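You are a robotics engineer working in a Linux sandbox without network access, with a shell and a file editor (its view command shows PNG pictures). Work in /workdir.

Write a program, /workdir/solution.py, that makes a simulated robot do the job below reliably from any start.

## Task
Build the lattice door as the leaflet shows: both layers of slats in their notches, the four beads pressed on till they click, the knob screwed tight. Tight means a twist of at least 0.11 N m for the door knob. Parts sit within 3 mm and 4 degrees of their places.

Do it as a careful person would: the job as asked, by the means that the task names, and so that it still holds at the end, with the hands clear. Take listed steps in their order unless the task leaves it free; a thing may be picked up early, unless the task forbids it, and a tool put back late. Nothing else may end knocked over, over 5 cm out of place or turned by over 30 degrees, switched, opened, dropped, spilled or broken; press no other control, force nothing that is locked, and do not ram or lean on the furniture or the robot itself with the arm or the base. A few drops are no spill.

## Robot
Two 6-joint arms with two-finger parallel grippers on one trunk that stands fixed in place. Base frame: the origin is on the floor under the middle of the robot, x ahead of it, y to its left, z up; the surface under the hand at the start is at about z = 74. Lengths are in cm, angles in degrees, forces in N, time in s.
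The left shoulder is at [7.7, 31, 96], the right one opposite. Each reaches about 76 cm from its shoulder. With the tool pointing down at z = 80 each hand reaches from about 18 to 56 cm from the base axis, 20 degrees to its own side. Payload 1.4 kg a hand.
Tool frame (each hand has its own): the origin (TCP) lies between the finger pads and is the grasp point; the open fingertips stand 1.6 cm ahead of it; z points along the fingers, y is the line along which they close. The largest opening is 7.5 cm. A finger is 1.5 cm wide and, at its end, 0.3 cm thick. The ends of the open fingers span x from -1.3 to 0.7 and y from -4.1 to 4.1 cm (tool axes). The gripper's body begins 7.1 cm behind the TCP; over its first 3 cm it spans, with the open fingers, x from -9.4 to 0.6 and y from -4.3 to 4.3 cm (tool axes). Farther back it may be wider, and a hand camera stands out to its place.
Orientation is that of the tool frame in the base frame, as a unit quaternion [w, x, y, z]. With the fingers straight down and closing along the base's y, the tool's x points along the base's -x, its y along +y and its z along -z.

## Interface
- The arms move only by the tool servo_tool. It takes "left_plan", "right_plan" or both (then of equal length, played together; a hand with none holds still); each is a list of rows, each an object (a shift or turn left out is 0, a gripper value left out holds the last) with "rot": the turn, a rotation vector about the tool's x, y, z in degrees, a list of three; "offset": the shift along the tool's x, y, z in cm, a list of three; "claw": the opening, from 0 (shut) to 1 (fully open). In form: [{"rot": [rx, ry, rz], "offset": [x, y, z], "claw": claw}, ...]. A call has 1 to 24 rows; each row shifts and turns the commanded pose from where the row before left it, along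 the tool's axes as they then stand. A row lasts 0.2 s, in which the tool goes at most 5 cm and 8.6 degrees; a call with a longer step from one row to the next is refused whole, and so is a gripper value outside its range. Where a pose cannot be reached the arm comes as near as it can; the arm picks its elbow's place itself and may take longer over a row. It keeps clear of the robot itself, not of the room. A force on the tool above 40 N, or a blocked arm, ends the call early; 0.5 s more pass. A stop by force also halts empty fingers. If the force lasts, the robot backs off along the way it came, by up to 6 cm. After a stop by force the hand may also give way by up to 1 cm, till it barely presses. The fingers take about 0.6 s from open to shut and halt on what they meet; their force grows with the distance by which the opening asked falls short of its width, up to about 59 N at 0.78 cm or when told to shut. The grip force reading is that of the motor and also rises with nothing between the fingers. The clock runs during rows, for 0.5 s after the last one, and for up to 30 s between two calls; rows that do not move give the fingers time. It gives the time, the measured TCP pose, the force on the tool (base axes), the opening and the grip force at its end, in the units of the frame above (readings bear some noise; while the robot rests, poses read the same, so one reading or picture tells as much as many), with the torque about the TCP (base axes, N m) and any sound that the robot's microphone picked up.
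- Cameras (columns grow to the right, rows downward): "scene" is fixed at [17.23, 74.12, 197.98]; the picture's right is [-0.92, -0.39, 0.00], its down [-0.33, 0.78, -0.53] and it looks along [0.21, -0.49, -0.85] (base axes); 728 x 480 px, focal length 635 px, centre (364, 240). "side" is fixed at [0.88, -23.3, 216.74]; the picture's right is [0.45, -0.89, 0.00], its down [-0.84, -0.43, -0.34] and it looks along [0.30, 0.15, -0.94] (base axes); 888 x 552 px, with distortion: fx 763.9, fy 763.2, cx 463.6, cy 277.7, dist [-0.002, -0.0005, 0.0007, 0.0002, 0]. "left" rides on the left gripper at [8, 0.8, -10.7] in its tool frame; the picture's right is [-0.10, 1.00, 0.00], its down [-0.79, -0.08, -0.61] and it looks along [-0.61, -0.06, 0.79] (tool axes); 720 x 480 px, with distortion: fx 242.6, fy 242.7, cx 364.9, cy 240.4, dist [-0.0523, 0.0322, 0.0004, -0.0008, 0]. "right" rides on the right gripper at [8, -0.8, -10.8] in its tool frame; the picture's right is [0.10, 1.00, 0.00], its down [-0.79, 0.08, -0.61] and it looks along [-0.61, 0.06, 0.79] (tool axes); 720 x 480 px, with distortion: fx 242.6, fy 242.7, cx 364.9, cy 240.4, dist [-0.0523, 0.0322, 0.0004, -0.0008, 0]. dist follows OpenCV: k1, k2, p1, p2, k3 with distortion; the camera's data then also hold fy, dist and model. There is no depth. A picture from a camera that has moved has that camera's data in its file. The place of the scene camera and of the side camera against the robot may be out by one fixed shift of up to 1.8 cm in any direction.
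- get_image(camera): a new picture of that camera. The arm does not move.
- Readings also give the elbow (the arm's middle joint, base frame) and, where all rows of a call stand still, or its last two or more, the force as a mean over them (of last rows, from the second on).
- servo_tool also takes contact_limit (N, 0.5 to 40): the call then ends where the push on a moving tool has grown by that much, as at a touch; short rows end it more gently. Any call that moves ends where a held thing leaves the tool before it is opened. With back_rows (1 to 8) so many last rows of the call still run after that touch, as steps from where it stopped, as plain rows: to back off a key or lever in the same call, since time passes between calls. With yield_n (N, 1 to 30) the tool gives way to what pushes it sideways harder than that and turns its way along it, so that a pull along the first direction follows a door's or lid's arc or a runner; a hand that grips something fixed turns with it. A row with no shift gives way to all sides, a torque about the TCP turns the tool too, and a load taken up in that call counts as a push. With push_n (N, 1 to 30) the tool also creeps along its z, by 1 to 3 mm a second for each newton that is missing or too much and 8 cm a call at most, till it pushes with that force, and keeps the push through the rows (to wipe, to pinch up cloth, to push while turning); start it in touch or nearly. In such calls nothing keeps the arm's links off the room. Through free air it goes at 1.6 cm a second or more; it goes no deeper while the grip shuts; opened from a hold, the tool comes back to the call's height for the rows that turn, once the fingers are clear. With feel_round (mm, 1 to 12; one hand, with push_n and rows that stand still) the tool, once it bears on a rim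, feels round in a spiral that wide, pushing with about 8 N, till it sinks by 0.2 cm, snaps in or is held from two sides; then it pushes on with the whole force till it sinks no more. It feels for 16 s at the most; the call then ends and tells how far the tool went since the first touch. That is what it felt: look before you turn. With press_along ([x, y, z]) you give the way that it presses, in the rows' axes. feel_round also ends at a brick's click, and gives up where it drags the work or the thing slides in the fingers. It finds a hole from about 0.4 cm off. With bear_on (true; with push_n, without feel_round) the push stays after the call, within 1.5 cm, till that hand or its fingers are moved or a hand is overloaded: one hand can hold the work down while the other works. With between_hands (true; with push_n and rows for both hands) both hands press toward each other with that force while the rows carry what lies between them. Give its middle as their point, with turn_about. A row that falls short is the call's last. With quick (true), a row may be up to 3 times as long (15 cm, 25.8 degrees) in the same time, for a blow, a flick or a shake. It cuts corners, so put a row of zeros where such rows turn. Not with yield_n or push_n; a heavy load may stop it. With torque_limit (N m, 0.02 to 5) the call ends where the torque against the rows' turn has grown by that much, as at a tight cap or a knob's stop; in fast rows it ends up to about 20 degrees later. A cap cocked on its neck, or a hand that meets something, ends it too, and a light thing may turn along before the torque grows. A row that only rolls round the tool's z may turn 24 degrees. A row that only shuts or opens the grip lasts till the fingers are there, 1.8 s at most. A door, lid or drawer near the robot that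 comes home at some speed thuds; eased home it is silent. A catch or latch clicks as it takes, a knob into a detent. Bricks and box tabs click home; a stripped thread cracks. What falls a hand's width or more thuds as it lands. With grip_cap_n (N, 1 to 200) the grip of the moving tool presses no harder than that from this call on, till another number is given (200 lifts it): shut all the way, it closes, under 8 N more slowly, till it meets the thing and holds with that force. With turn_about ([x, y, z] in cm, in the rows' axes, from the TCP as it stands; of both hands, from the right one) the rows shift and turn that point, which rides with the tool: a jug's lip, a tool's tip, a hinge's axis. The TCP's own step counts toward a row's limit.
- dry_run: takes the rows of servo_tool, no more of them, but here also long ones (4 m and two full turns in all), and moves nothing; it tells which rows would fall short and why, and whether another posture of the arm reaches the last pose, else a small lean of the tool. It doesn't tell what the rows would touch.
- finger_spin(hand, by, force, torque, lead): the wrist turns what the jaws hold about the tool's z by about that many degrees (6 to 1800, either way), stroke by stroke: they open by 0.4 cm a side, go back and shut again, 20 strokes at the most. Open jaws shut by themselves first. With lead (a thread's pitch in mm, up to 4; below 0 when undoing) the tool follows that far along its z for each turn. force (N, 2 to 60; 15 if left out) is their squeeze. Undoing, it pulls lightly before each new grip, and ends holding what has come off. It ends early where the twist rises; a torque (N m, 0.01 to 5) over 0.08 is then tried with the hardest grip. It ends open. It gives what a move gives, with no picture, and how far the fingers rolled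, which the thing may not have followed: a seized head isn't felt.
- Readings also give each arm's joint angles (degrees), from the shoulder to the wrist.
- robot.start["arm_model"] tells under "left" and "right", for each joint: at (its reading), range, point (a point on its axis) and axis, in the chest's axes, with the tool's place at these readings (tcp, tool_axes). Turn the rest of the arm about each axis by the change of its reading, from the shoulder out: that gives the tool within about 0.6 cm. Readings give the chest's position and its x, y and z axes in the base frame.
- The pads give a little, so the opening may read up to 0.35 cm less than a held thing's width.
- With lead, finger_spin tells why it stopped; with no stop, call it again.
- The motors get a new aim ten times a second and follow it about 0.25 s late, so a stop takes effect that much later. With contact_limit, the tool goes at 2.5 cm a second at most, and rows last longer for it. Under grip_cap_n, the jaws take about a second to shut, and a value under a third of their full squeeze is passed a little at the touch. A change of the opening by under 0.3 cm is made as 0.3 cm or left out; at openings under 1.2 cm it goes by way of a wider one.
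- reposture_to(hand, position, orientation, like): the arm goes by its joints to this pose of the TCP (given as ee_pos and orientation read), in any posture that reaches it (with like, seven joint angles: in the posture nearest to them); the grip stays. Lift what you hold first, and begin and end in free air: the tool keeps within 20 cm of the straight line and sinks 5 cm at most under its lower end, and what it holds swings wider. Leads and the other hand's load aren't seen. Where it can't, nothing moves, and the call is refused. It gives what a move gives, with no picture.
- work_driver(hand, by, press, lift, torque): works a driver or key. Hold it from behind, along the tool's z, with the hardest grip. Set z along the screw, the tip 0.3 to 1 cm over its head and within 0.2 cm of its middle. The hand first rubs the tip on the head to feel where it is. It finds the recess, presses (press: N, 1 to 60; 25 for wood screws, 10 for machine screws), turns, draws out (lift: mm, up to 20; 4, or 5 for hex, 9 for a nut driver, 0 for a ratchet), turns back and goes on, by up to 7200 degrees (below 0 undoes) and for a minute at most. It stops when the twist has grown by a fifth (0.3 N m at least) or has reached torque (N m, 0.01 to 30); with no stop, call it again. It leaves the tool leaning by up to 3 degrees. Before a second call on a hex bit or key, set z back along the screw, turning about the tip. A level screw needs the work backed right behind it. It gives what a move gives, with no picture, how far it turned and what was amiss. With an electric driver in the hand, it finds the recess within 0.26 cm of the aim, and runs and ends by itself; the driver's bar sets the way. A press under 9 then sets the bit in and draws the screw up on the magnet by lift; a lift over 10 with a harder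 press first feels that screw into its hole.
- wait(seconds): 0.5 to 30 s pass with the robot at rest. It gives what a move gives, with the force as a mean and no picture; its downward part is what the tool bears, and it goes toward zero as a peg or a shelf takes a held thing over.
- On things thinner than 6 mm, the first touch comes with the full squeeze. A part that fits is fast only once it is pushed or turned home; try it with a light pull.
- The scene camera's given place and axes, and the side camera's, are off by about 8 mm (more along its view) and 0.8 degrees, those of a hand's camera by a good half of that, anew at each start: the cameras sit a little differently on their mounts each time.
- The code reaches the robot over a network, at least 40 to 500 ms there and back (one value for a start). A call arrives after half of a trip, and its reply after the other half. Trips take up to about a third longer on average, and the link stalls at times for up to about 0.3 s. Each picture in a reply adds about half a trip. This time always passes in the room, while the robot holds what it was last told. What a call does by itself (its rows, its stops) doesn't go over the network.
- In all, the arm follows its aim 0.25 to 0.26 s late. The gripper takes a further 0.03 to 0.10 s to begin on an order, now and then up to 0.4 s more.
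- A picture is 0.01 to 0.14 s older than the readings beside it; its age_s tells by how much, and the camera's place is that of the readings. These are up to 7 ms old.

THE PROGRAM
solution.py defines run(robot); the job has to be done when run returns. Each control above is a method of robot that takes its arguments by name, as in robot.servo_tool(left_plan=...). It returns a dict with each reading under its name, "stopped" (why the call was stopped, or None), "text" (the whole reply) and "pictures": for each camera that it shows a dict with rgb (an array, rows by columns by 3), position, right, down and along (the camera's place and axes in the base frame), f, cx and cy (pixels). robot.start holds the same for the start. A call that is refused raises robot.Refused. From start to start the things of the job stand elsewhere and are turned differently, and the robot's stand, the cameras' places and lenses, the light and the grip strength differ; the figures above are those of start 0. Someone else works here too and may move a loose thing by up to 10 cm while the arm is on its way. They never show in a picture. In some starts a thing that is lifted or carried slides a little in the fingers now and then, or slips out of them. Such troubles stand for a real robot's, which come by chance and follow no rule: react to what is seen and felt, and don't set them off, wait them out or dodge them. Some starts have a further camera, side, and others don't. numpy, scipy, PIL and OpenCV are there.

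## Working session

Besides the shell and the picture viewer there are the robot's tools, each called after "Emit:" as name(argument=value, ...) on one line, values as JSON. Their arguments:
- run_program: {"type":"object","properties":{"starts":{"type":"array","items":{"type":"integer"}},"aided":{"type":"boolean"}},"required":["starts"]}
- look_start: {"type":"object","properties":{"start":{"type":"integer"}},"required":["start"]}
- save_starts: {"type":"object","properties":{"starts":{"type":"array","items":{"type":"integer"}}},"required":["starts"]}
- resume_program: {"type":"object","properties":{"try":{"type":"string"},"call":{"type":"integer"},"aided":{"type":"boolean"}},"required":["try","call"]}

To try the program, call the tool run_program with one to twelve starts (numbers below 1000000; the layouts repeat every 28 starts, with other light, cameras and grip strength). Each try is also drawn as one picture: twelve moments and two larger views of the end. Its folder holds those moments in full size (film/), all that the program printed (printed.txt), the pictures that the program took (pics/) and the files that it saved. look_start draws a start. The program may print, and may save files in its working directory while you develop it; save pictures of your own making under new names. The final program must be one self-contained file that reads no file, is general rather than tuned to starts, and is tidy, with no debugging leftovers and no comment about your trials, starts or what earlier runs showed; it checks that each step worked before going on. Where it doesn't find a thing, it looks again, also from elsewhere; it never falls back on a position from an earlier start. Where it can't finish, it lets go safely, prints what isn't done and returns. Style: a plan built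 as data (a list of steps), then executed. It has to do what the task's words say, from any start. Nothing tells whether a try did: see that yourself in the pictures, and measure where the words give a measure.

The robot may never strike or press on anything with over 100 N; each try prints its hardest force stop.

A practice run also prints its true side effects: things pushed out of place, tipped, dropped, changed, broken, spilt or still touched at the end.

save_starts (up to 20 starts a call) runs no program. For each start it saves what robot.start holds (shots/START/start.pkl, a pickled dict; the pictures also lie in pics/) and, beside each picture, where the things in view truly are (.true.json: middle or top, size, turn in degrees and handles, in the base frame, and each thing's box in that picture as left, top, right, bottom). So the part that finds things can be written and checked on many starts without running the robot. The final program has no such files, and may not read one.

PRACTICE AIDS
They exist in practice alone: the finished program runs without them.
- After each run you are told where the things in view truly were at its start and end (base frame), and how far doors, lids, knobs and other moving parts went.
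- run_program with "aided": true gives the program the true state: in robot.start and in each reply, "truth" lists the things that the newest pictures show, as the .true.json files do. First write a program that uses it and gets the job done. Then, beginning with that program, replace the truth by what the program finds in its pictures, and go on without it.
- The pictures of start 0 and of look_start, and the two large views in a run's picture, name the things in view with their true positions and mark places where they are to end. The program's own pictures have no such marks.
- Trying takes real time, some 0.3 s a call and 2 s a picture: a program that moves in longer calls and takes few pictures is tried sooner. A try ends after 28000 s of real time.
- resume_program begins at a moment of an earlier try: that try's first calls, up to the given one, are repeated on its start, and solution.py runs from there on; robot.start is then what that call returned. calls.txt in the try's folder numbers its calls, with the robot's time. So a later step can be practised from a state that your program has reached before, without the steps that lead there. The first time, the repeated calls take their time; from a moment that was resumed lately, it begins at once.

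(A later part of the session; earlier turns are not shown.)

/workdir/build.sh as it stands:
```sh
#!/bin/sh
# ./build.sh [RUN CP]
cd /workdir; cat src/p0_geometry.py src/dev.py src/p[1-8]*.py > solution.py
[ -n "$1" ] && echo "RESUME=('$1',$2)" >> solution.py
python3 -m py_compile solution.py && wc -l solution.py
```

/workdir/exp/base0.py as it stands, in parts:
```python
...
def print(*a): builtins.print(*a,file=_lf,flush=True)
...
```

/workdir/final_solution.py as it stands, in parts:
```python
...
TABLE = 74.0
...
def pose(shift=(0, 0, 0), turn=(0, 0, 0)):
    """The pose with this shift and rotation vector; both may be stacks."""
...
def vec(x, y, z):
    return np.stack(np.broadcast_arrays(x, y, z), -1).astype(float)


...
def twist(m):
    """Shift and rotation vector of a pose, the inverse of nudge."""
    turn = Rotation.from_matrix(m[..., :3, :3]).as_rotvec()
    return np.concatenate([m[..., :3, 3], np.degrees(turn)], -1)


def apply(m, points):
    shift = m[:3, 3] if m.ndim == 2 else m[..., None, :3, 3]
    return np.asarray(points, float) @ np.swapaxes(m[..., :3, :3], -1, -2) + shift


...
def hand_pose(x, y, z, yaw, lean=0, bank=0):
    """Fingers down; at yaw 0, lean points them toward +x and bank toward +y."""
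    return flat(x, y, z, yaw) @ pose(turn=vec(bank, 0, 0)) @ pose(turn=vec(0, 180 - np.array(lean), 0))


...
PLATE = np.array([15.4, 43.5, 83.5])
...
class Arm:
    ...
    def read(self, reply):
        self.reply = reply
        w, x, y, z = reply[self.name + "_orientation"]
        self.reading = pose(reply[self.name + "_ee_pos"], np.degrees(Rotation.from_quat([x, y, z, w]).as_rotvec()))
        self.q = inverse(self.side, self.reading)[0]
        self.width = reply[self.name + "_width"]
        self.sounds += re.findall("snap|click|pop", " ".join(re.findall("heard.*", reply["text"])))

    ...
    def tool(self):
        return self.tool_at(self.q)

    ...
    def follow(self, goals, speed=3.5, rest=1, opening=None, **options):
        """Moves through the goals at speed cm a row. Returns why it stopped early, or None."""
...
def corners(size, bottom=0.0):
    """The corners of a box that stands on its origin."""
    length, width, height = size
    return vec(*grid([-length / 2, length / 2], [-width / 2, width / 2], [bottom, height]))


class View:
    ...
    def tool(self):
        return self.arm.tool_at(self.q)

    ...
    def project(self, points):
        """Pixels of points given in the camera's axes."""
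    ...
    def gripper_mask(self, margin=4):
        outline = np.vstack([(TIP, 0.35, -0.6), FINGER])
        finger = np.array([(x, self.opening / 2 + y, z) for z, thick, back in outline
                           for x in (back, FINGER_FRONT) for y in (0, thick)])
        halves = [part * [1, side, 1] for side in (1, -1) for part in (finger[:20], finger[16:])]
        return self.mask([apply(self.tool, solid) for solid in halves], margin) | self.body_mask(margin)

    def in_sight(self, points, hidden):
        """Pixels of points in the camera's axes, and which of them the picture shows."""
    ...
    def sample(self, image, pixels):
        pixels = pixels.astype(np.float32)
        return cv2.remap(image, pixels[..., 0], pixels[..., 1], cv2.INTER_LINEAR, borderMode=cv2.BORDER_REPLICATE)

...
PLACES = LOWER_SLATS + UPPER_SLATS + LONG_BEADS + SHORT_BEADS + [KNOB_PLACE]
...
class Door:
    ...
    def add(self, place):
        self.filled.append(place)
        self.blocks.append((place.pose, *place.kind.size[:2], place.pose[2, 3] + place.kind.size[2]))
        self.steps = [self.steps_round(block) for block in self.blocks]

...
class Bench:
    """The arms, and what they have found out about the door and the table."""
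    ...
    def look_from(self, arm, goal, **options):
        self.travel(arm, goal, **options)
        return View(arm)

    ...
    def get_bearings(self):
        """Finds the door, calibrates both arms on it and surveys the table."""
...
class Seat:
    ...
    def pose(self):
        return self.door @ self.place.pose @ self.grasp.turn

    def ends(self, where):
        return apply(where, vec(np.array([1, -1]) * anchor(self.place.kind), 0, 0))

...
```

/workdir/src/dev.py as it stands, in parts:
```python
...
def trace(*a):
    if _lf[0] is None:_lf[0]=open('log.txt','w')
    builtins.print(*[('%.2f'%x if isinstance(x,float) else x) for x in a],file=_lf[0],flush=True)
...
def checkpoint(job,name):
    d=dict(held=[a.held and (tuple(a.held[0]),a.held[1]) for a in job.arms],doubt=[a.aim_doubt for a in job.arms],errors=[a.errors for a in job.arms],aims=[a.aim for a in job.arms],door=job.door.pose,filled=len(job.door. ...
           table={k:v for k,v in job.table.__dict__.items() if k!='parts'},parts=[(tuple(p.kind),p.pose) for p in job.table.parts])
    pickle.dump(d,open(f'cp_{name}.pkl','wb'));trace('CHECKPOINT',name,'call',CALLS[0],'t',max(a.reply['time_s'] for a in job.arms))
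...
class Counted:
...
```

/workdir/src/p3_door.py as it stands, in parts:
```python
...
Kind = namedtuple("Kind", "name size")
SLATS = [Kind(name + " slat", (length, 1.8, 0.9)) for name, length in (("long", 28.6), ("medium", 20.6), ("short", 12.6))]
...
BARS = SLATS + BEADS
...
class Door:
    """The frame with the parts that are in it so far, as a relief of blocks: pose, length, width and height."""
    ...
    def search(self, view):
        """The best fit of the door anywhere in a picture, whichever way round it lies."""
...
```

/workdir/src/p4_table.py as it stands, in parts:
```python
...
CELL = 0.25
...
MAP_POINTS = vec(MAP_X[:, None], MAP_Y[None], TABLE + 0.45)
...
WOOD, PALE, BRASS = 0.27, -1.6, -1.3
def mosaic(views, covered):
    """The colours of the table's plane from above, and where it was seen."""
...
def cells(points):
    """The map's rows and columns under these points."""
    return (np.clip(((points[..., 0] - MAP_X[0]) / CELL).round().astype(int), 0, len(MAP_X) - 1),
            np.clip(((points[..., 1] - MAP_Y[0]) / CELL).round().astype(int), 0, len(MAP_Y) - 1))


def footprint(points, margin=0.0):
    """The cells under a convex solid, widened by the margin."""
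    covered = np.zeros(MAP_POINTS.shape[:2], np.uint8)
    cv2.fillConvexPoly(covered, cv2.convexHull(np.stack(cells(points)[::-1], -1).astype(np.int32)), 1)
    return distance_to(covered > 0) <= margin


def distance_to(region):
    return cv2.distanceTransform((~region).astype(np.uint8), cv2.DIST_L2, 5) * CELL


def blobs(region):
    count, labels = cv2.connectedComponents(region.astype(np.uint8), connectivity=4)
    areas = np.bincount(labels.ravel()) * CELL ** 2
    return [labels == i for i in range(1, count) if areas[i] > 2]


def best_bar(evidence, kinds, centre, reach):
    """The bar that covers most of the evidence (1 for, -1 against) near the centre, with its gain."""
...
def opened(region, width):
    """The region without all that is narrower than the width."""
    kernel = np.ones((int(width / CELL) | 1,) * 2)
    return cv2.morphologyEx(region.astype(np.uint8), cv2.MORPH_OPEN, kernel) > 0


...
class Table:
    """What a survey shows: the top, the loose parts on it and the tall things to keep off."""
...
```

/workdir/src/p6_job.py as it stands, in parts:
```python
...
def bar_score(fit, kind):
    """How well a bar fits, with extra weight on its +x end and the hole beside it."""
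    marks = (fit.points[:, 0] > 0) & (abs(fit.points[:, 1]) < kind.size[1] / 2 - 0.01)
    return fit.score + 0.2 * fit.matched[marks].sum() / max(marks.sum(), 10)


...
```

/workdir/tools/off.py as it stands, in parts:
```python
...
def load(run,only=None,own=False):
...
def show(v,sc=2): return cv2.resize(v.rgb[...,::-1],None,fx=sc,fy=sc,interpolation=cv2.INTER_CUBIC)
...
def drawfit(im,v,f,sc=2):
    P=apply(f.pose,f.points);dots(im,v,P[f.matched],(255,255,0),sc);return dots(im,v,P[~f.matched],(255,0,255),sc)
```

```bash
cd /workdir && cat > exp/ends3.py <<'EOF'
exec(open('/workdir/tools/off.py').read())
tiles=[]
for run,n in [('039_start208',129),('040_start218',97),('042_start225',99),('042_start229',50),('039_start206',46)]:
    arms,(v,)=load('/workdir/runs/'+run,only=[n],own=True)
    kind=Kind(*v.held[0]);held=v.held[1]
    fit_bar=partial(v.fit,hidden=v.gripper_mask(1),pivot=inv(held)[:3,3]);edges=partial(bar_edges,kind);guess=v.tool@held
    col=[]
    for s in(0,-.38):
        f=fit_bar(edges,guess@pose((s,0,0)),(0.3,0.03,0.02,0.1,0.2,0.4),(5,3,2))
        print(run,s,round(bar_score(f,kind),2),twist(inv(guess)@f.pose))
        u=v.project(apply(inv(v.camera)@guess,(kind.size[0]/2,0,.5)))*5
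        im=drawfit(show(v,5),v,f,5);x,y=u.astype(int);y=max(y,150);col.append(im[y-150:y+200,x-190:x+190])
    tiles.append(np.vstack(col))
cv2.imwrite('/workdir/v/ends.png',np.hstack(tiles))
EOF
python3 exp/ends3.py; python3 - <<'EOF'
import pickle,numpy as np
np.set_printoptions(precision=2,suppress=True,linewidth=220)
R=pickle.load(open('/workdir/exp/ends2_0.pkl','rb'))+pickle.load(open('/workdir/exp/ends2_1.pkl','rb'))
A=np.array([r[6] for r in R]);old=np.array([r[4] for r in R])-A[:,12]
far=np.r_[0:10,14:25];g=A[:,far].max(1)-A[:,11:14].max(1)
print(np.percentile(g[old<=.2],[50,90,99,99.8,100]))
for r,x,o in zip(R,g,old):
    if x>-.05:print(r[:4],round(o,2),round(x,2),r[6])
EOF
```

```text
039_start208 0 0.97 [ 0.02  0.01  0.05 -0.01  0.09  0.25]
039_start208 -0.38 1.2 [ 0.02  0.01  0.06 -0.01 -0.07  0.26]
040_start218 0 0.99 [-0.04  0.01  0.06 -0.01  0.39 -0.38]
040_start218 -0.38 1.2 [-0.04  0.01  0.07 -0.01  0.21 -0.34]
042_start225 0 0.99 [-0.01 -0.05 -0.01 -0.01  0.1   0.03]
042_start225 -0.38 1.18 [-0.09 -0.05 -0.01 -0.01 -0.14 -0.02]
042_start229 0 0.98 [-0.07 -0.04 -0.   -0.01  0.1   0.03]
042_start229 -0.38 1.15 [-0.07 -0.04  0.01 -0.01  0.03  0.01]
039_start206 0 0.83 [-0.09 -0.01 -0.03 -0.01  0.06  0.11]
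039_start206 -0.38 1.09 [-0.11 -0.01 -0.03 -0.01 -0.16  0.1 ]
[-0.36 -0.2  -0.02  0.02  0.12]
('039_start200', 64, True, 'long slat') 0.26 -0.04 [0.45 0.51 0.54 0.45 0.43 0.47 0.5  0.56 0.56 0.61 0.62 0.63 0.92 0.61 0.85 0.85 0.83 0.88 0.83 0.86 0.85 0.84 0.88 0.84 0.84]
('039_start202', 88, False, 'short slat') 0.42 0.03 [0.6  0.48 0.53 0.51 0.59 0.66 0.69 0.64 0.63 0.62 0.63 0.65 0.66 0.62 0.38 0.42 0.25 0.27 0.33 0.26 0.31 0.26 0.24 0.27 0.2 ]
('039_start202', 116, False, 'medium slat') -0.02 -0.03 [0.53 0.54 0.6  0.5  0.48 0.49 0.46 0.49 0.64 0.84 0.84 0.65 0.87 0.76 0.54 0.62 0.44 0.49 0.54 0.53 0.51 0.49 0.49 0.51 0.49]
('039_start204', 40, False, 'long slat') 0.31 -0.02 [0.64 0.58 0.48 0.51 0.47 0.49 0.48 0.53 0.56 0.61 0.58 0.85 0.87 0.55 0.85 0.78 0.84 0.85 0.78 0.83 0.83 0.76 0.85 0.7  0.83]
('039_start208', 44, True, 'medium slat') 0.41 0.41 [0.92 0.92 0.84 0.75 0.72 0.33 0.27 0.35 0.34 0.36 0.33 0.52 0.31 0.26 0.24 0.33 0.35 0.32 0.34 0.28 0.15 0.11 0.15 0.18 0.21]
('039_start208', 119, True, 'medium slat') 0.01 -0.01 [0.57 0.58 0.61 0.63 0.7  0.62 0.58 0.6  0.67 0.95 0.77 0.96 0.95 0.89 0.93 0.66 0.69 0.71 0.68 0.64 0.61 0.58 0.58 0.61 0.58]
('040_start212', 78, True, 'long slat') -0.02 0.0 [0.6  0.62 0.65 0.67 0.69 0.7  0.72 0.73 0.98 1.   0.98 0.98 1.   0.96 0.98 0.88 0.88 0.84 0.87 0.84 0.84 0.84 0.82 0.83 0.83]
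('040_start212', 86, False, 'medium slat') 0.05 0.02 [0.76 0.67 0.91 0.68 0.78 0.58 0.58 0.59 0.66 0.66 0.66 0.89 0.9  0.88 0.68 0.54 0.66 0.61 0.65 0.61 0.59 0.57 0.58 0.61 0.55]
('040_start212', 90, True, 'medium slat') 0.0 0.02 [0.8  0.79 0.7  1.05 1.04 1.09 1.08 1.   0.75 1.16 1.12 1.12 1.13 0.69 0.84 0.84 0.68 0.63 0.61 0.53 0.38 0.32 0.31 0.23 0.23]
('040_start214', 46, False, 'medium slat') 0.05 -0.01 [0.7  0.53 0.54 0.59 0.5  0.55 0.5  0.65 0.68 0.94 0.94 0.96 0.96 0.77 0.75 0.58 0.59 0.62 0.67 0.66 0.64 0.62 0.73 0.68 0.68]
('040_start218', 115, True, 'short slat') -0.0 0.0 [0.62 0.66 0.67 0.7  0.94 0.96 0.93 0.92 0.93 1.16 1.16 1.16 1.16 0.83 0.64 0.73 0.42 0.36 0.3  0.11 0.15 0.15 0.15 0.15 0.16]
('040_start218', 134, True, 'short bead') 0.38 0.01 [0.35 0.39 0.3  0.42 0.59 0.38 0.4  0.44 0.47 0.48 0.59 0.59 0.52 0.39 0.55 0.47 0.32 0.29 0.21 0.16 0.23 0.28 0.21 0.24 0.25]
('040_start220', 45, True, 'medium slat') 0.23 0.0 [0.73 0.95 0.81 0.67 0.5  0.56 0.59 0.63 0.64 0.68 0.7  0.95 0.94 0.68 0.66 0.8  0.79 0.68 0.69 0.69 0.64 0.67 0.64 0.6  0.63]
('040_start220', 121, True, 'short slat') 0.38 -0.05 [0.34 0.34 0.4  0.48 0.6  0.67 1.06 1.03 1.04 1.11 1.16 1.16 0.73 0.49 0.5  0.39 0.31 0.39 0.26 0.16 0.14 0.04 0.07 0.05 0.09]
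('042_start222', 77, True, 'medium slat') -0.01 -0.04 [0.69 0.71 0.7  0.67 0.94 0.95 0.94 0.74 1.08 1.08 1.06 1.12 1.12 0.71 0.8  0.61 0.59 0.53 0.53 0.44 0.41 0.42 0.37 0.39 0.36]
('042_start226', 129, False, 'short bead') 0.04 0.03 [0.72 0.75 0.78 0.8  0.85 0.88 0.79 0.79 0.77 0.66 0.83 0.85 0.82 0.64 0.7  0.6  0.46 0.42 0.53 0.36 0.39 0.24 0.2  0.29 0.18]
('042_start230', 59, False, 'short slat') 0.41 -0.02 [0.5  0.41 0.44 0.53 0.55 0.45 0.64 0.66 0.59 0.71 0.71 0.74 0.71 0.5  0.44 0.41 0.41 0.45 0.42 0.44 0.51 0.42 0.48 0.48 0.29]
('042_start230', 116, False, 'medium slat') -0.0 0.12 [0.59 0.58 0.55 0.55 0.49 0.5  0.5  0.55 0.57 0.93 0.71 0.73 0.94 0.83 1.06 0.52 0.61 0.6  0.58 0.57 0.56 0.55 0.54 0.51 0.5 ]
('039_start201', 49, True, 'medium slat') 0.19 0.01 [0.73 0.72 0.77 0.71 0.81 0.79 0.67 0.67 0.68 0.68 0.71 0.78 0.94 0.8  0.94 0.58 0.6  0.65 0.67 0.64 0.62 0.61 0.6  0.59 0.56]
('039_start211', 81, True, 'short slat') 0.0 -0.04 [0.37 0.33 0.38 0.42 0.46 0.59 0.58 0.63 0.68 0.95 0.95 1.   1.   0.9  0.91 0.96 0.92 0.87 0.84 0.84 0.82 0.76 0.71 0.63 0.47]
('040_start217', 45, True, 'medium slat') 0.02 -0.04 [0.82 0.91 0.95 0.87 0.78 0.7  0.71 0.74 0.76 0.76 0.77 0.99 0.99 0.95 0.72 0.75 0.73 0.75 0.74 0.71 0.68 0.68 0.68 0.66 0.66]
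('040_start217', 50, True, 'medium slat') 0.21 -0.04 [0.75 0.84 0.84 0.94 0.68 0.66 0.66 0.68 0.71 0.73 0.74 0.98 0.98 0.63 0.74 0.74 0.72 0.71 0.71 0.69 0.7  0.7  0.67 0.69 0.61]
('040_start219', 57, False, 'short slat') 0.4 -0.05 [0.56 0.57 0.54 0.65 0.64 0.6  0.61 0.59 0.64 0.71 0.71 0.74 0.75 0.5  0.57 0.46 0.49 0.47 0.48 0.49 0.47 0.47 0.51 0.47 0.39]
('040_start221', 87, False, 'medium slat') 0.07 -0.03 [0.73 0.81 0.63 0.72 0.68 0.57 0.58 0.55 0.59 0.92 0.74 0.92 0.95 0.85 0.68 0.73 0.74 0.72 0.64 0.61 0.62 0.61 0.55 0.56 0.58]
('040_start221', 91, True, 'medium slat') 0.13 -0.02 [0.57 0.61 0.7  0.82 0.72 0.6  0.62 0.64 0.69 0.98 1.07 1.   1.   0.94 0.76 0.59 0.7  0.67 0.65 0.65 0.64 0.65 0.64 0.61 0.61]
('040_start221', 92, False, 'medium slat') -0.01 -0.02 [0.69 0.77 0.79 0.74 0.74 0.74 0.66 0.68 0.69 0.95 0.94 0.94 0.97 0.92 0.72 0.74 0.74 0.74 0.7  0.65 0.63 0.68 0.58 0.63 0.65]
('042_start223', 46, True, 'long slat') 0.0 -0.05 [0.83 0.8  0.86 0.83 0.82 0.78 0.78 0.85 0.85 0.77 0.81 1.   1.   0.8  0.8  0.79 0.81 0.82 0.95 0.91 0.74 0.74 0.72 0.7  0.67]
('042_start223', 91, True, 'medium slat') 0.74 0.04 [0.04 0.1  0.12 0.08 0.08 0.12 0.16 0.2  0.21 0.47 0.49 0.44 0.23 0.2  0.21 0.27 0.25 0.38 0.38 0.38 0.39 0.39 0.28 0.27 0.43]
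('042_start229', 45, True, 'medium slat') 0.09 -0.01 [0.59 0.79 0.67 0.79 0.67 0.65 0.58 0.56 0.72 0.95 0.95 0.97 0.97 0.88 0.91 0.57 0.53 0.63 0.62 0.62 0.59 0.59 0.57 0.55 0.53]
```

View /workdir/v/ends.png

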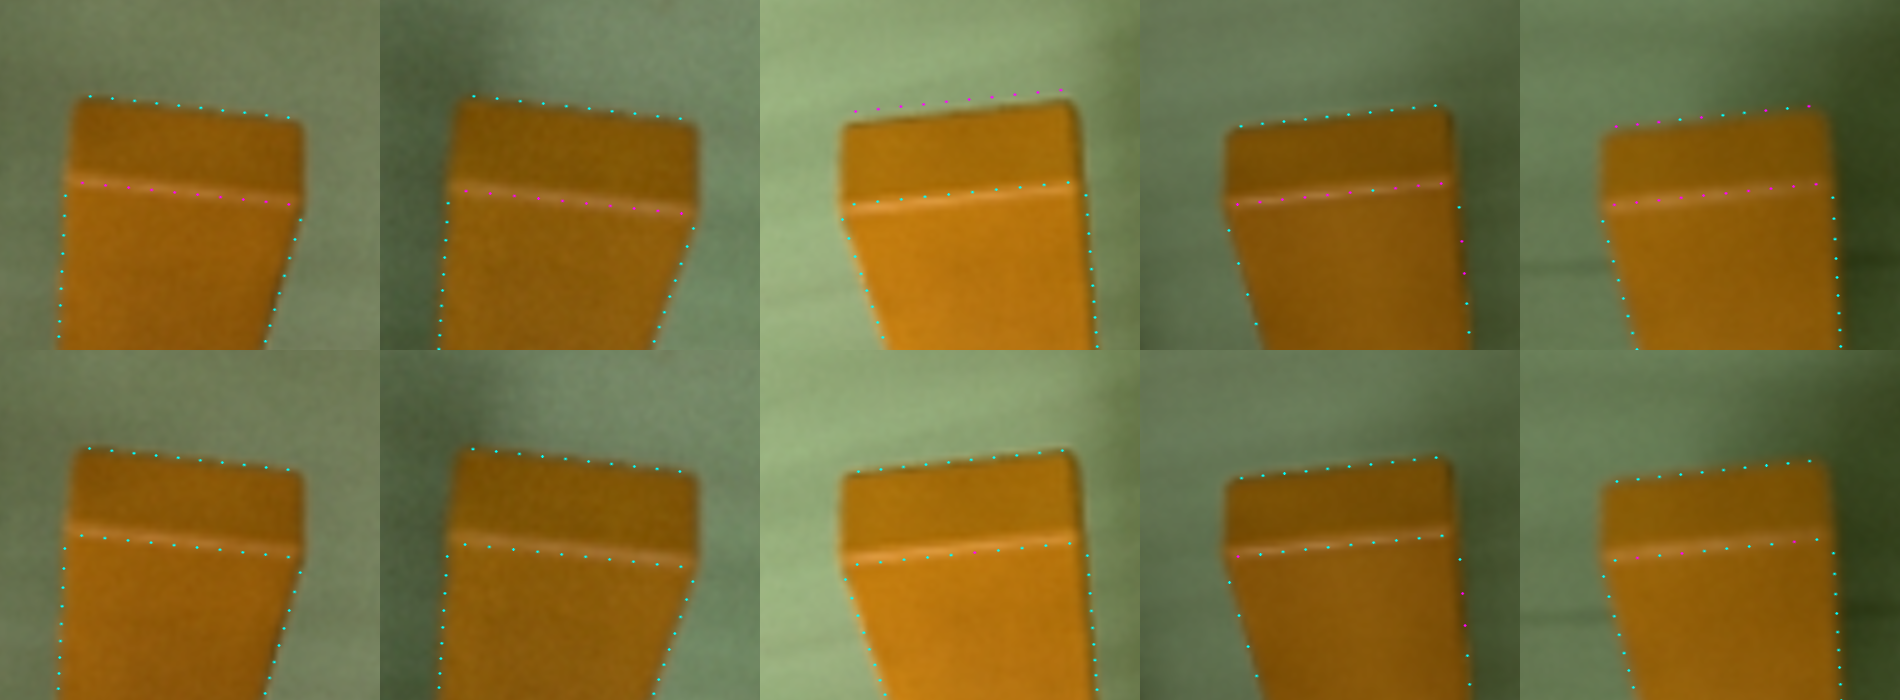

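```bash
cd /workdir && sed -n 498,530p solution.py; sed -n 1,60p src/p1_arm.py | sed -n 1,200p | grep -n "class Arm" ; sed -n '/^class Arm/,/def bearing/p' src/p1_arm.py | head -120; awk '$2>800 && $2<960' runs/045_start304/calls.txt | tr '\n' ';'
```

```text
class Door:
    """The frame with the parts that are in it so far, as a relief of blocks: pose, length, width and height."""

    def __init__(self):
        self.pose, self.filled = None, []
        self.blocks = ([(np.eye(4), FRAME_SIZE, FRAME_SIZE, FRAME_TOP)] + [notch_for(place) for place in UPPER_SLATS + LOWER_SLATS]
                       + [(np.eye(4), WINDOW, WINDOW, 0)])
        self.steps = [self.steps_round(block) for block in self.blocks]

    @property
    def solid(self):
        return apply(self.pose, FRAME_BOX)

    def axis_toward(self, direction):
        """The direction along the frame's rails that is nearest to this one."""
        axes = (self.pose @ flat(0, 0, 0, [0, 90, 180, 270]))[:, :3, 0]
        return axes[(axes @ direction).argmax()]

    def add(self, place):
        self.filled.append(place)
        self.blocks.append((place.pose, *place.kind.size[:2], place.pose[2, 3] + place.kind.size[2]))
        self.steps = [self.steps_round(block) for block in self.blocks]

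    def steps_round(self, block):
        """The relief's steps along a block's rim: feet, directions with the higher side on their
        left, heights, whether they rise from the table and whether they lie within the frame."""
        where, length, width, _ = block
        line, along, out = rim(length, width, 0.25)
        line, along, out = apply(where, line) * [1, 1, 0], along @ where[:3, :3].T, out @ where[:3, :3].T
        sides = np.array([-0.12, -0.01, 0.01, 0.12])[:, None, None, None]
        levels = self.height(line + sides * out + np.array([-0.13, 0, 0.13])[:, None, None] * along)
20:class Arm:
class Arm:
    """One arm. Its goals and its tool are true poses; its aim is what the motors are told."""

    def __init__(self, robot, name, sounds):
        self.robot, self.name, self.sounds = robot, name, sounds
        self.side = 1 if name == "left" else -1
        self.errors = USUAL_ERRORS
        self.held = None
        self.caution = 0.0
        self.read(robot.start)
        self.aim, self.aim_doubt = self.reading, 0.0

    def read(self, reply):
        self.reply = reply
        w, x, y, z = reply[self.name + "_orientation"]
        self.reading = pose(reply[self.name + "_ee_pos"], np.degrees(Rotation.from_quat([x, y, z, w]).as_rotvec()))
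        self.q = inverse(self.side, self.reading)[0]
        self.width = reply[self.name + "_width"]
        self.sounds += re.findall("snap|click|pop", " ".join(re.findall("heard.*", reply["text"])))

    def joint_errors(self, q, errors):
        result = np.zeros(q.shape) + errors[:6]
        result[..., 3] += errors[12] * np.sin(np.radians(q[..., 1:4].sum(-1)))
        result[..., 4] += errors[13] * np.cos(np.radians(q[..., 4]))
        return result

    def footing(self, errors):
        usual, actual = forward(self.side, HOME + [USUAL_ERRORS[:6], errors[:6]])[:, :3, 3]
        return pose(shoulder(self.side) + errors[16:] + usual - actual, (*errors[14:16], 0)) @ pose(-shoulder(self.side))

    def tool_at(self, q, errors=None):
        errors = self.errors if errors is None else errors
        return self.footing(errors) @ forward(self.side, q + self.joint_errors(q, errors))

    def joints_for(self, goals):
        """The joints' readings at these true poses, and how far the arm could still stretch."""
        q, slack = inverse(self.side, inv(self.footing(self.errors)) @ goals)
        return q - self.joint_errors(q - self.joint_errors(q, self.errors), self.errors), slack

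    def mount(self, errors=None):
        return nudge((self.errors if errors is None else errors)[6:12]) @ MOUNT[self.name]

    @property
    def tool(self):
        return self.tool_at(self.q)

    @property
    def goal(self):
        return self.tool_at(inverse(self.side, self.aim)[0])

    def bearing(self, goal, points, forces):
457 802.3 s servo_tool;458 802.4 s get_image;459 804.9 s servo_tool;460 805.0 s get_image;461 806.9 s servo_tool;462 807.0 s get_image;463 810.9 s servo_tool;464 812.6 s servo_tool;465 812.7 s get_image;466 815.0 s servo_tool;467 815.1 s get_image;468 818.0 s servo_tool;469 818.1 s get_image;470 820.4 s servo_tool;471 820.5 s get_image;472 822.9 s servo_tool;473 823.0 s get_image;474 824.9 s servo_tool;475 825.0 s get_image;476 831.6 s servo_tool;477 831.7 s get_image;478 835.5 s servo_tool;479 841.0 s servo_tool;480 843.0 s servo_tool;481 843.1 s get_image;482 845.1 s servo_tool;483 845.2 s get_image;484 850.8 s servo_tool;485 852.0 s servo_tool;486 852.1 s get_image;487 855.0 s servo_tool;488 856.1 s servo_tool;489 856.9 s servo_tool;490 857.9 s servo_tool;491 861.9 s servo_tool;492 862.0 s get_image;493 864.3 s servo_tool;494 864.4 s get_image;495 867.4 s servo_tool;496 867.5 s get_image;497 869.8 s servo_tool;498 869.9 s get_image;499 872.2 s servo_tool;500 872.3 s get_image;501 874.2 s servo_tool;502 874.3 s get_image;503 878.2 s servo_tool;504 879.9 s servo_tool;505 880.0 s get_image;506 882.3 s servo_tool;507 882.4 s get_image;508 885.4 s servo_tool;509 885.5 s get_image;510 887.8 s servo_tool;511 887.9 s get_image;512 890.2 s servo_tool;513 890.3 s get_image;514 892.2 s servo_tool;515 892.3 s get_image;516 899.0 s servo_tool;517 899.1 s get_image;518 902.9 s servo_tool;519 908.4 s servo_tool;520 910.6 s servo_tool;521 910.7 s get_image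;522 912.7 s servo_tool;523 912.8 s get_image;524 918.4 s servo_tool;525 919.6 s servo_tool;526 919.7 s get_image;527 922.8 s servo_tool;528 923.8 s servo_tool;529 924.6 s servo_tool;530 925.6 s servo_tool;531 929.7 s servo_tool;532 929.8 s get_image;533 932.1 s servo_tool;534 932.2 s get_image;535 935.1 s servo_tool;536 935.3 s get_image;537 937.6 s servo_tool;538 937.7 s get_image;539 940.0 s servo_tool;540 940.1 s get_image;541 942.0 s servo_tool;542 942.1 s get_image;543 946.0 s servo_tool;544 947.7 s servo_tool;545 947.8 s get_image;546 950.1 s servo_tool;547 950.2 s get_image;548 953.1 s servo_tool;549 953.3 s get_image;550 955.6 s servo_tool;551 955.7 s get_image;552 958.0 s servo_tool;553 958.1 s get_image;
```

```bash
cd /workdir && cp final_solution.py final_045.py && ./build.sh && cat >> solution.py <<'EOF'

def run(robot):
    bench=Bench(Counted(robot))
    for p in PLACES[:7]: bench.door.add(p)
    for a in bench.arms: a.follow([])
    bench.get_bearings()
    trace([(p.kind.name,p.pose[:2,3]) for p in bench.table.parts])
    checkpoint(bench,8)
    print([(p.kind.name,p.pose[:2,3].round()) for p in bench.table.parts])
    for arm in bench.arms:
        for x,y,z,yaw,lean in [(30,55,96,55,0),(40,58,100,50,25),(32,54,97,-10,10),(36,36,98,0,10)]:
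            try: bench.look_from(arm,hand_pose(x,y*arm.side,z,yaw*arm.side,lean),opening=0)
            except Exception as e: print(e)
EOF
```

```text
1988 solution.py
```

Emit:
resume_program(try="045_start304", call=490)

```text
start 304: the program ran to its end; ended at 1008 s after 83 calls; force stops 0; side effects: none; picture: runs/046_start304/film.png
truly, at the start (base frame, cm): door frame middle [51.7, 0.9, 75.8], turned -90.0 degrees; long slat middle [50.7, 19.5, 74.4], turned 4.0 degrees; medium slat middle [50.7, 24.4, 74.4], turned -1.0 degrees; medium slat middle [54.7, 29.7, 74.4], turned 1.0 degrees; short slat middle [45.4, 41.7, 74.4], turned 85.0 degrees; short slat middle [70.0, 37.7, 74.4], turned -152.0 degrees; long slat middle [52.9, -19.1, 74.4], turned 3.0 degrees; medium slat middle [49.5, -23.5, 74.4], turned 0.0 degrees; medium slat middle [47.1, -29.0, 74.4], turned -2.0 degrees; short slat middle [44.8, -36.1, 74.4], turned 161.0 degrees; short slat middle [66.5, -33.0, 74.4], turned 59.0 degrees; long bead middle [34.0, 37.9, 74.5], turned -82.0 degrees; short bead middle [60.2, 52.6, 74.5], turned -141.0 degrees; long bead middle [55.2, -42.7, 74.5], turned 5.0 degrees; short bead middle [59.5, -54.1, 74.5], turned -96.0 degrees; door knob middle [53.3, 33.9, 75.2], turned -172.0 degrees
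truly, at the end (base frame, cm): door frame middle [43.8, 0.6, 75.8], turned -89.0 degrees; long slat middle [43.7, 0.9, 75.2], turned -44.0 degrees; medium slat middle [46.5, 3.9, 75.2], turned -44.0 degrees; medium slat middle [40.9, 3.7, 76.1], turned 46.0 degrees; short slat middle [49.4, 6.7, 75.2], turned -44.0 degrees; short slat middle [70.0, 37.7, 74.4], turned -152.0 degrees; long slat middle [43.7, 0.9, 76.1], turned 46.0 degrees; medium slat middle [40.9, -1.9, 75.2], turned -44.0 degrees; medium slat middle [36.9, -58.7, 74.4], turned -90.0 degrees; short slat middle [38.2, -4.8, 75.2], turned 136.0 degrees; short slat middle [66.5, -33.0, 74.4], turned 59.0 degrees; long bead middle [34.0, 37.9, 74.5], turned -82.0 degrees; short bead middle [60.2, 52.6, 74.5], turned -141.0 degrees; long bead middle [55.2, -42.7, 74.5], turned 5.0 degrees; short bead middle [59.5, -54.1, 74.5], turned -96.0 degrees; door knob middle [53.3, 33.9, 75.2], turned -172.0 degrees
[('long bead', array([34., 38.])), ('long bead', array([ 56., -43.])), ('short bead', array([ 60., -54.])), ('short bead', array([61., 53.])), ('short slat', array([ 67., -33.])), ('short slat', array([70., 38.])), ('lying knob', array([53., 34.]))]
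```

```bash
cd /workdir && cat > exp/edge.py <<'EOF'
exec(open('/workdir/tools/off.py').read())
run='/workdir/runs/046_start304'
arms,views=load(run)
d=pickle.load(open(run+'/cp_8.pkl','rb'))
for a,e in zip(arms,d['errors']):a.errors=e
door=Door();door.pose=d['door'];[door.add(p) for p in PLACES[:7]]
print(len(views),[(v.number,v.name,v.opening) for v in views])
wide=views[:6]+views[12:18]
def pic(vs):
    t=Table(vs,door);plate=corners((2*PLATE[0],2*PLATE[1],PLATE[2]),bottom=80)
    c,seen=mosaic(vs,[door.solid,plate])
    im=np.dstack([np.clip(c[...,1]*100+128,0,255)*seen,t.top*90,np.clip(c[...,0]*400,0,255)]).astype(np.uint8)
    for p in t.parts: cv2.polylines(im,[cv2.convexHull(np.stack(cells(p.solid)[::-1],-1).astype(np.int32))],True,(255,255,255))
    print([(p.kind.name,p.pose[:2,3]) for p in t.parts])
    return cv2.resize(im,None,fx=2,fy=2,interpolation=cv2.INTER_NEAREST)
cv2.imwrite('/workdir/v/edge.png',np.vstack([pic(wide),pic(wide+views[-8:])]))
cv2.imwrite('/workdir/v/edge2.png',np.vstack([np.hstack([show(v,.7) for v in views[-8:-4]]),np.hstack([show(v,.7) for v in views[-4:]])]))
EOF
python3 exp/edge.py
```

```text
37 [(1, 'left', 7.49), (2, 'left', 7.49), (3, 'left', 7.49), (4, 'left', 7.49), (5, 'left', 7.49), (6, 'left', 7.49), (7, 'left', 7.49), (8, 'left', 7.49), (9, 'left', 7.49), (10, 'left', 7.49), (11, 'left', 7.49), (12, 'left', 7.49), (13, 'right', 7.49), (14, 'right', 7.49), (15, 'right', 7.49), (16, 'right', 7.49), (17, 'right', 7.49), (18, 'right', 7.49), (19, 'right', 7.49), (20, 'right', 7.49), (21, 'right', 7.49), (22, 'right', 7.49), (23, 'right', 7.49), (24, 'right', 7.49), (25, 'left', 7.49), (26, 'right', 0.0), (27, 'left', 0.0), (28, 'left', 0.0), (29, 'left', 0.0), (30, 'left', 0.0), (31, 'left', 0.0), (32, 'left', 0.0), (33, 'left',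 0.0), (34, 'right', 0.0), (35, 'right', 0.0), (36, 'right', 0.0), (37, 'right', 0.0)]
found long bead [34.05 38.11] 97.50 gain 1.04 red 0.96 free 0.99
found long bead [ 55.61 -42.65] 4.50 gain 1.01 red 0.91 free 1.00
found short bead [ 60.11 -54.17] 174.00 gain 1.02 red 0.90 free 1.00
found short bead [60.65 52.65] 129.00 gain 1.04 red 0.94 free 0.99
found short slat [ 66.69 -32.95] 58.50 gain 0.89 red 0.55 free 1.00
found short slat [70.18 37.68] 28.50 gain 0.81 red 0.56 free 1.00
knobs [(8.1, array([54.13, 33.98]))]
knob fit lying knob [-0.68 -0.06  9.3 ] contrast 1.65 [1603, 1689, 1689, 1583, 1587, 1584, 1689]
[('long bead', array([34.05, 38.11])), ('long bead', array([ 55.61, -42.65])), ('short bead', array([ 60.11, -54.17])), ('short bead', array([60.65, 52.65])), ('short slat', array([ 66.69, -32.95])), ('short slat', array([70.18, 37.68])), ('lying knob', array([53.45, 33.92]))]
found long bead [34.17 37.98] 97.50 gain 1.03 red 0.97 free 0.95
found medium slat [ 37.34 -58.86] 91.50 gain 0.69 red 0.56 free 0.93
found long bead [ 55.63 -42.66] 4.50 gain 1.00 red 0.91 free 1.00
found short bead [ 60.24 -54.23] 174.00 gain 1.00 red 0.91 free 1.00
found short bead [60.85 52.74] 129.00 gain 1.04 red 0.94 free 0.98
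found short slat [ 66.77 -32.87] 60.00 gain 0.89 red 0.55 free 1.00
found short slat [70.26 37.66] 27.00 gain 0.87 red 0.56 free 1.00
knobs [(7.8, array([54.23, 33.9 ]))]
knob fit lying knob [ -0.78   0.03 367.68] contrast 1.64 [1601, 1685, 1687, 1584, 1582, 1586, 1687]
[('long bead', array([34.17, 37.98])), ('medium slat', array([ 37.34, -58.86])), ('long bead', array([ 55.63, -42.66])), ('short bead', array([ 60.24, -54.23])), ('short bead', array([60.85, 52.74])), ('short slat', array([ 66.77, -32.87])), ('short slat', array([70.26, 37.66])), ('lying knob', array([53.45, 33.94]))]
```

View /workdir/v/edge.png

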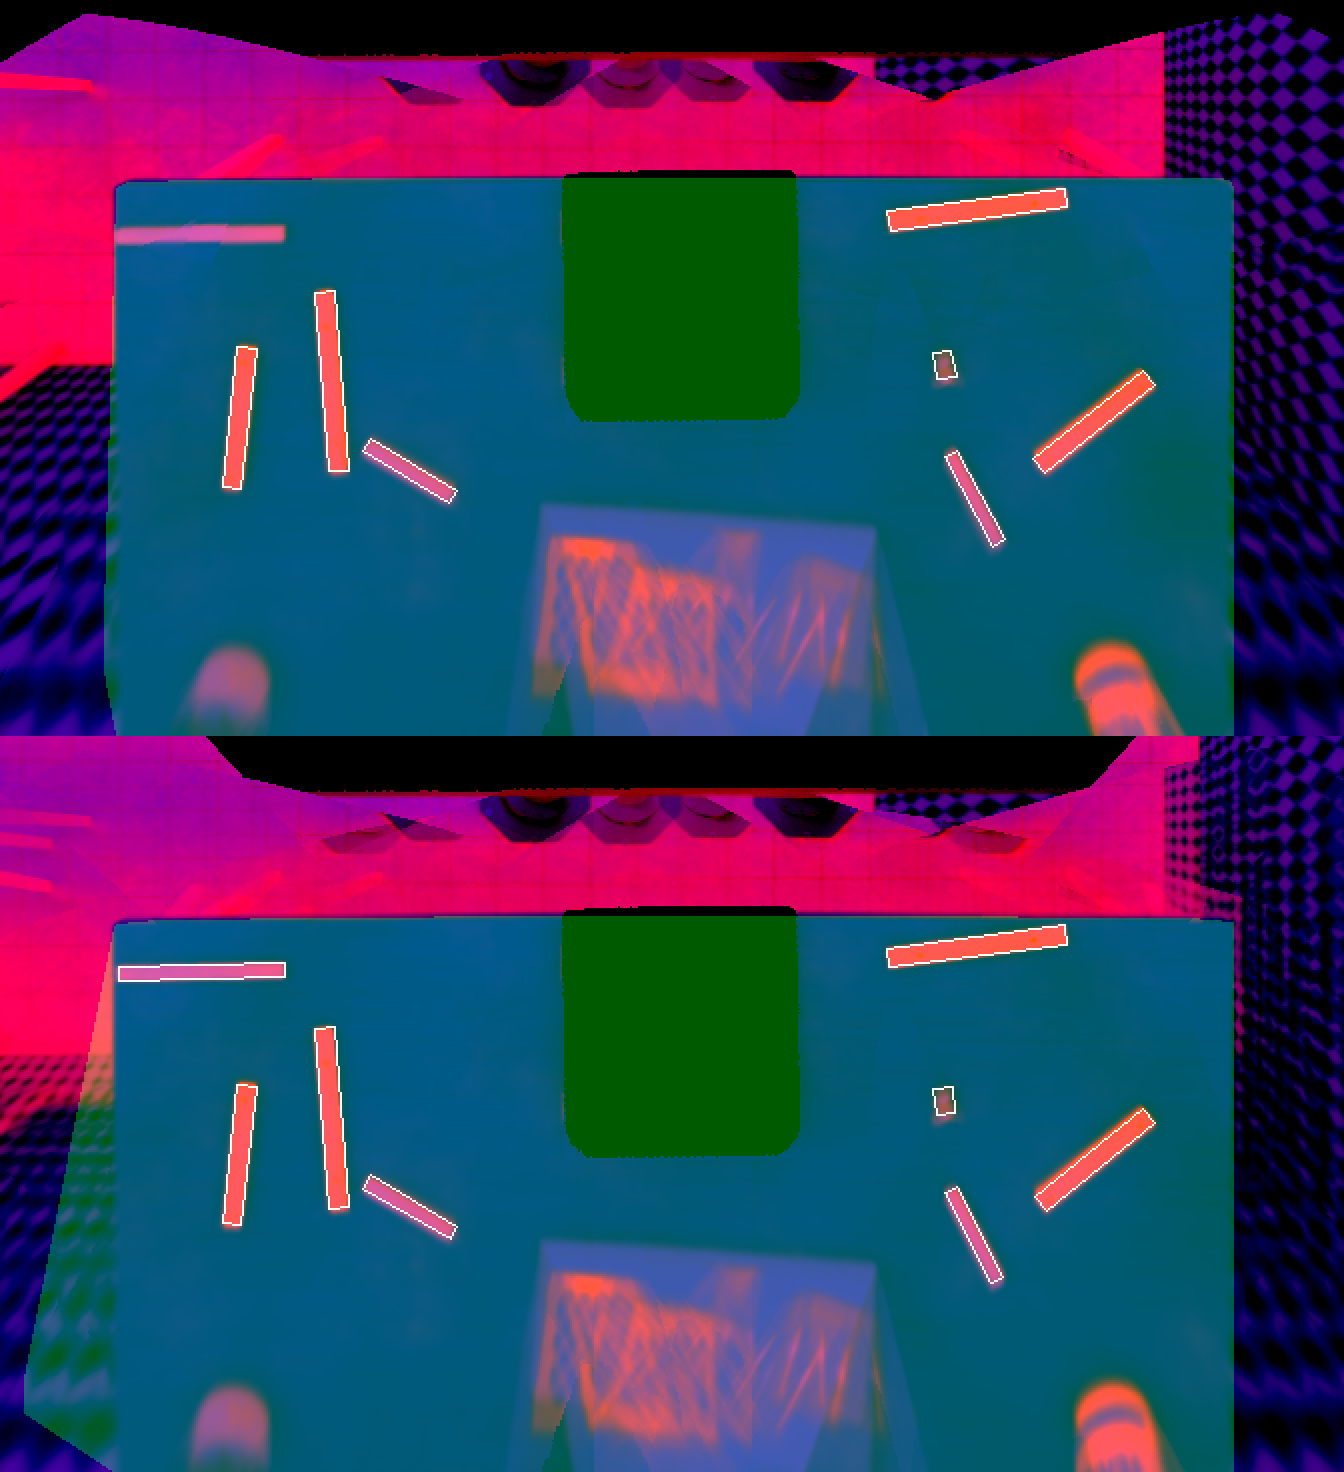

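View /workdir/v/edge2.png

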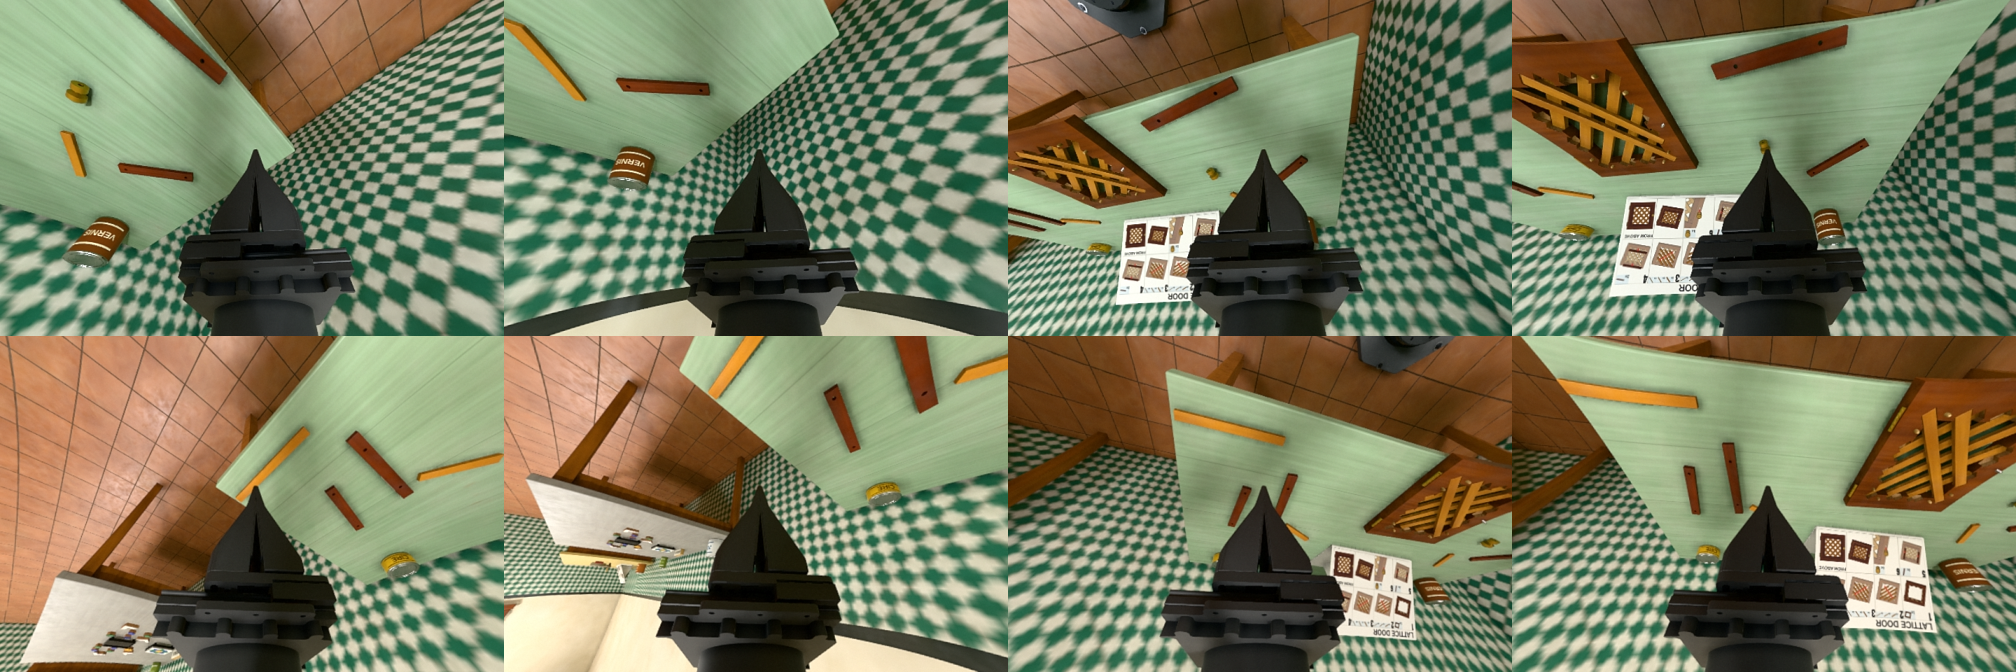

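```bash
cd /workdir && cat > exp/edge2.py <<'EOF'
exec(open('/workdir/exp/edge.py').read().split("def pic")[0])
t=Table(wide,door);plate=corners((2*PLATE[0],2*PLATE[1],PLATE[2]),bottom=80)
colours,seen=mosaic(wide,[door.solid,plate]);redness=colours[...,0]
top=t.to_edge>0.5;wood=(redness>WOOD)&top
for blob in blobs(wood & (distance_to(opened(wood, 5.5)) > 2)):
    P=MAP_POINTS[blob];c=P[:,:2].mean(0)
    if c[1]<-50 and c[0]<45:
        reach=norm(np.ptp(P,axis=0))/2+3;print(c,reach,blob.sum()*CELL**2,P.min(0),P.max(0))
        near=distance_to(blob)<.6;rest=near.copy()
        ev=np.where(near,np.clip(redness/WOOD-1,-1,rest),-1.0*seen).astype(np.float32)
        g,part=best_bar(ev,BARS,c,reach);print(g,part.kind,part.pose[:2,3])
        f=footprint(part.solid);dark=np.median(colours[f,2])<PALE;print('pale',np.percentile(colours[f,2],[10,50,90]),'red',np.percentile(redness[f],[10,50,90]),dark)
        ev[(ev>0)&((colours[...,2]<-2.45*redness)!=dark)]*=.3
        g,part=best_bar(ev,BEADS if dark else SLATS,c,reach);print(g/np.prod(part.kind.size[:2]),part.kind)
for p in t.parts: f=footprint(p.solid);print(p.kind.name,np.median(colours[f],axis=0))
for v in wide[6:]:
    P=vec(36.9,np.linspace(-67,-50,6),TABLE+.5);px,s=v.in_sight(apply(inv(v.camera),P),v.gripper_mask(6));print(v.number,s,v.sample(v.colours,px[None])[0][s][:,[0,2]].T)
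EOF
python3 exp/edge2.py | grep -v "^found\|^knob"; grep -h "^found" runs/04[02]_*/log.txt runs/039*/log.txt | python3 -c "
import sys,re,numpy as np
G={'slat':[],'bead':[]}
for l in sys.stdin:
    G['slat' if 'slat' in l else 'bead'].append(float(re.search(r'gain (\S+)',l)[1]))
for k,g in G.items():print(k,len(g),np.percentile(g,[0,.2,1,5,25,50,100]))"
```

```text
37 [(1, 'left', 7.49), (2, 'left', 7.49), (3, 'left', 7.49), (4, 'left', 7.49), (5, 'left', 7.49), (6, 'left', 7.49), (7, 'left', 7.49), (8, 'left', 7.49), (9, 'left', 7.49), (10, 'left', 7.49), (11, 'left', 7.49), (12, 'left', 7.49), (13, 'right', 7.49), (14, 'right', 7.49), (15, 'right', 7.49), (16, 'right', 7.49), (17, 'right', 7.49), (18, 'right', 7.49), (19, 'right', 7.49), (20, 'right', 7.49), (21, 'right', 7.49), (22, 'right', 7.49), (23, 'right', 7.49), (24, 'right', 7.49), (25, 'left', 7.49), (26, 'right', 0.0), (27, 'left', 0.0), (28, 'left', 0.0), (29, 'left', 0.0), (30, 'left', 0.0), (31, 'left', 0.0), (32, 'left', 0.0), (33, 'left', 0.0), (34, 'right', 0.0), (35, 'right', 0.0), (36, 'right', 0.0), (37, 'right', 0.0)]
[ 37.17 -58.78] 13.435815732370902 43.3125 [ 36.   -69.25  74.45] [ 38.25 -48.5   74.45]
32.359577 Kind(name='medium slat', size=(20.6, 1.8, 0.9)) [ 37.11 -59.1 ]
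pale [-1.47 -1.32 -1.12] red [0.4  0.53 0.58] False
0.535777060087959 Kind(name='medium slat', size=(20.6, 1.8, 0.9))
long bead [ 0.91 -0.55 -2.72]
long bead [ 0.85 -0.37 -2.76]
short bead [ 0.86 -0.42 -2.69]
short bead [ 0.92 -0.49 -2.74]
short slat [ 0.54  0.16 -1.13]
short slat [ 0.52  0.03 -0.99]
lying knob [ 0.28 -0.47  0.25]
13 [ True  True False False  True  True] [[ 0.51  0.52  0.57  0.6 ]
 [-1.46 -1.41 -1.28 -1.25]]
14 [False False False False False False] []
15 [False False False False False False] []
16 [False False  True  True  True  True] [[ 0.54  0.55  0.58  0.59]
 [-1.37 -1.32 -1.35 -1.4 ]]
17 [False False False False False False] []
18 [False False False False False False] []
slat 1173 [0.61 0.61 0.68 0.82 0.88 0.9  0.96]
bead 734 [0.72 0.74 0.94 0.97 1.   1.01 1.04]
```

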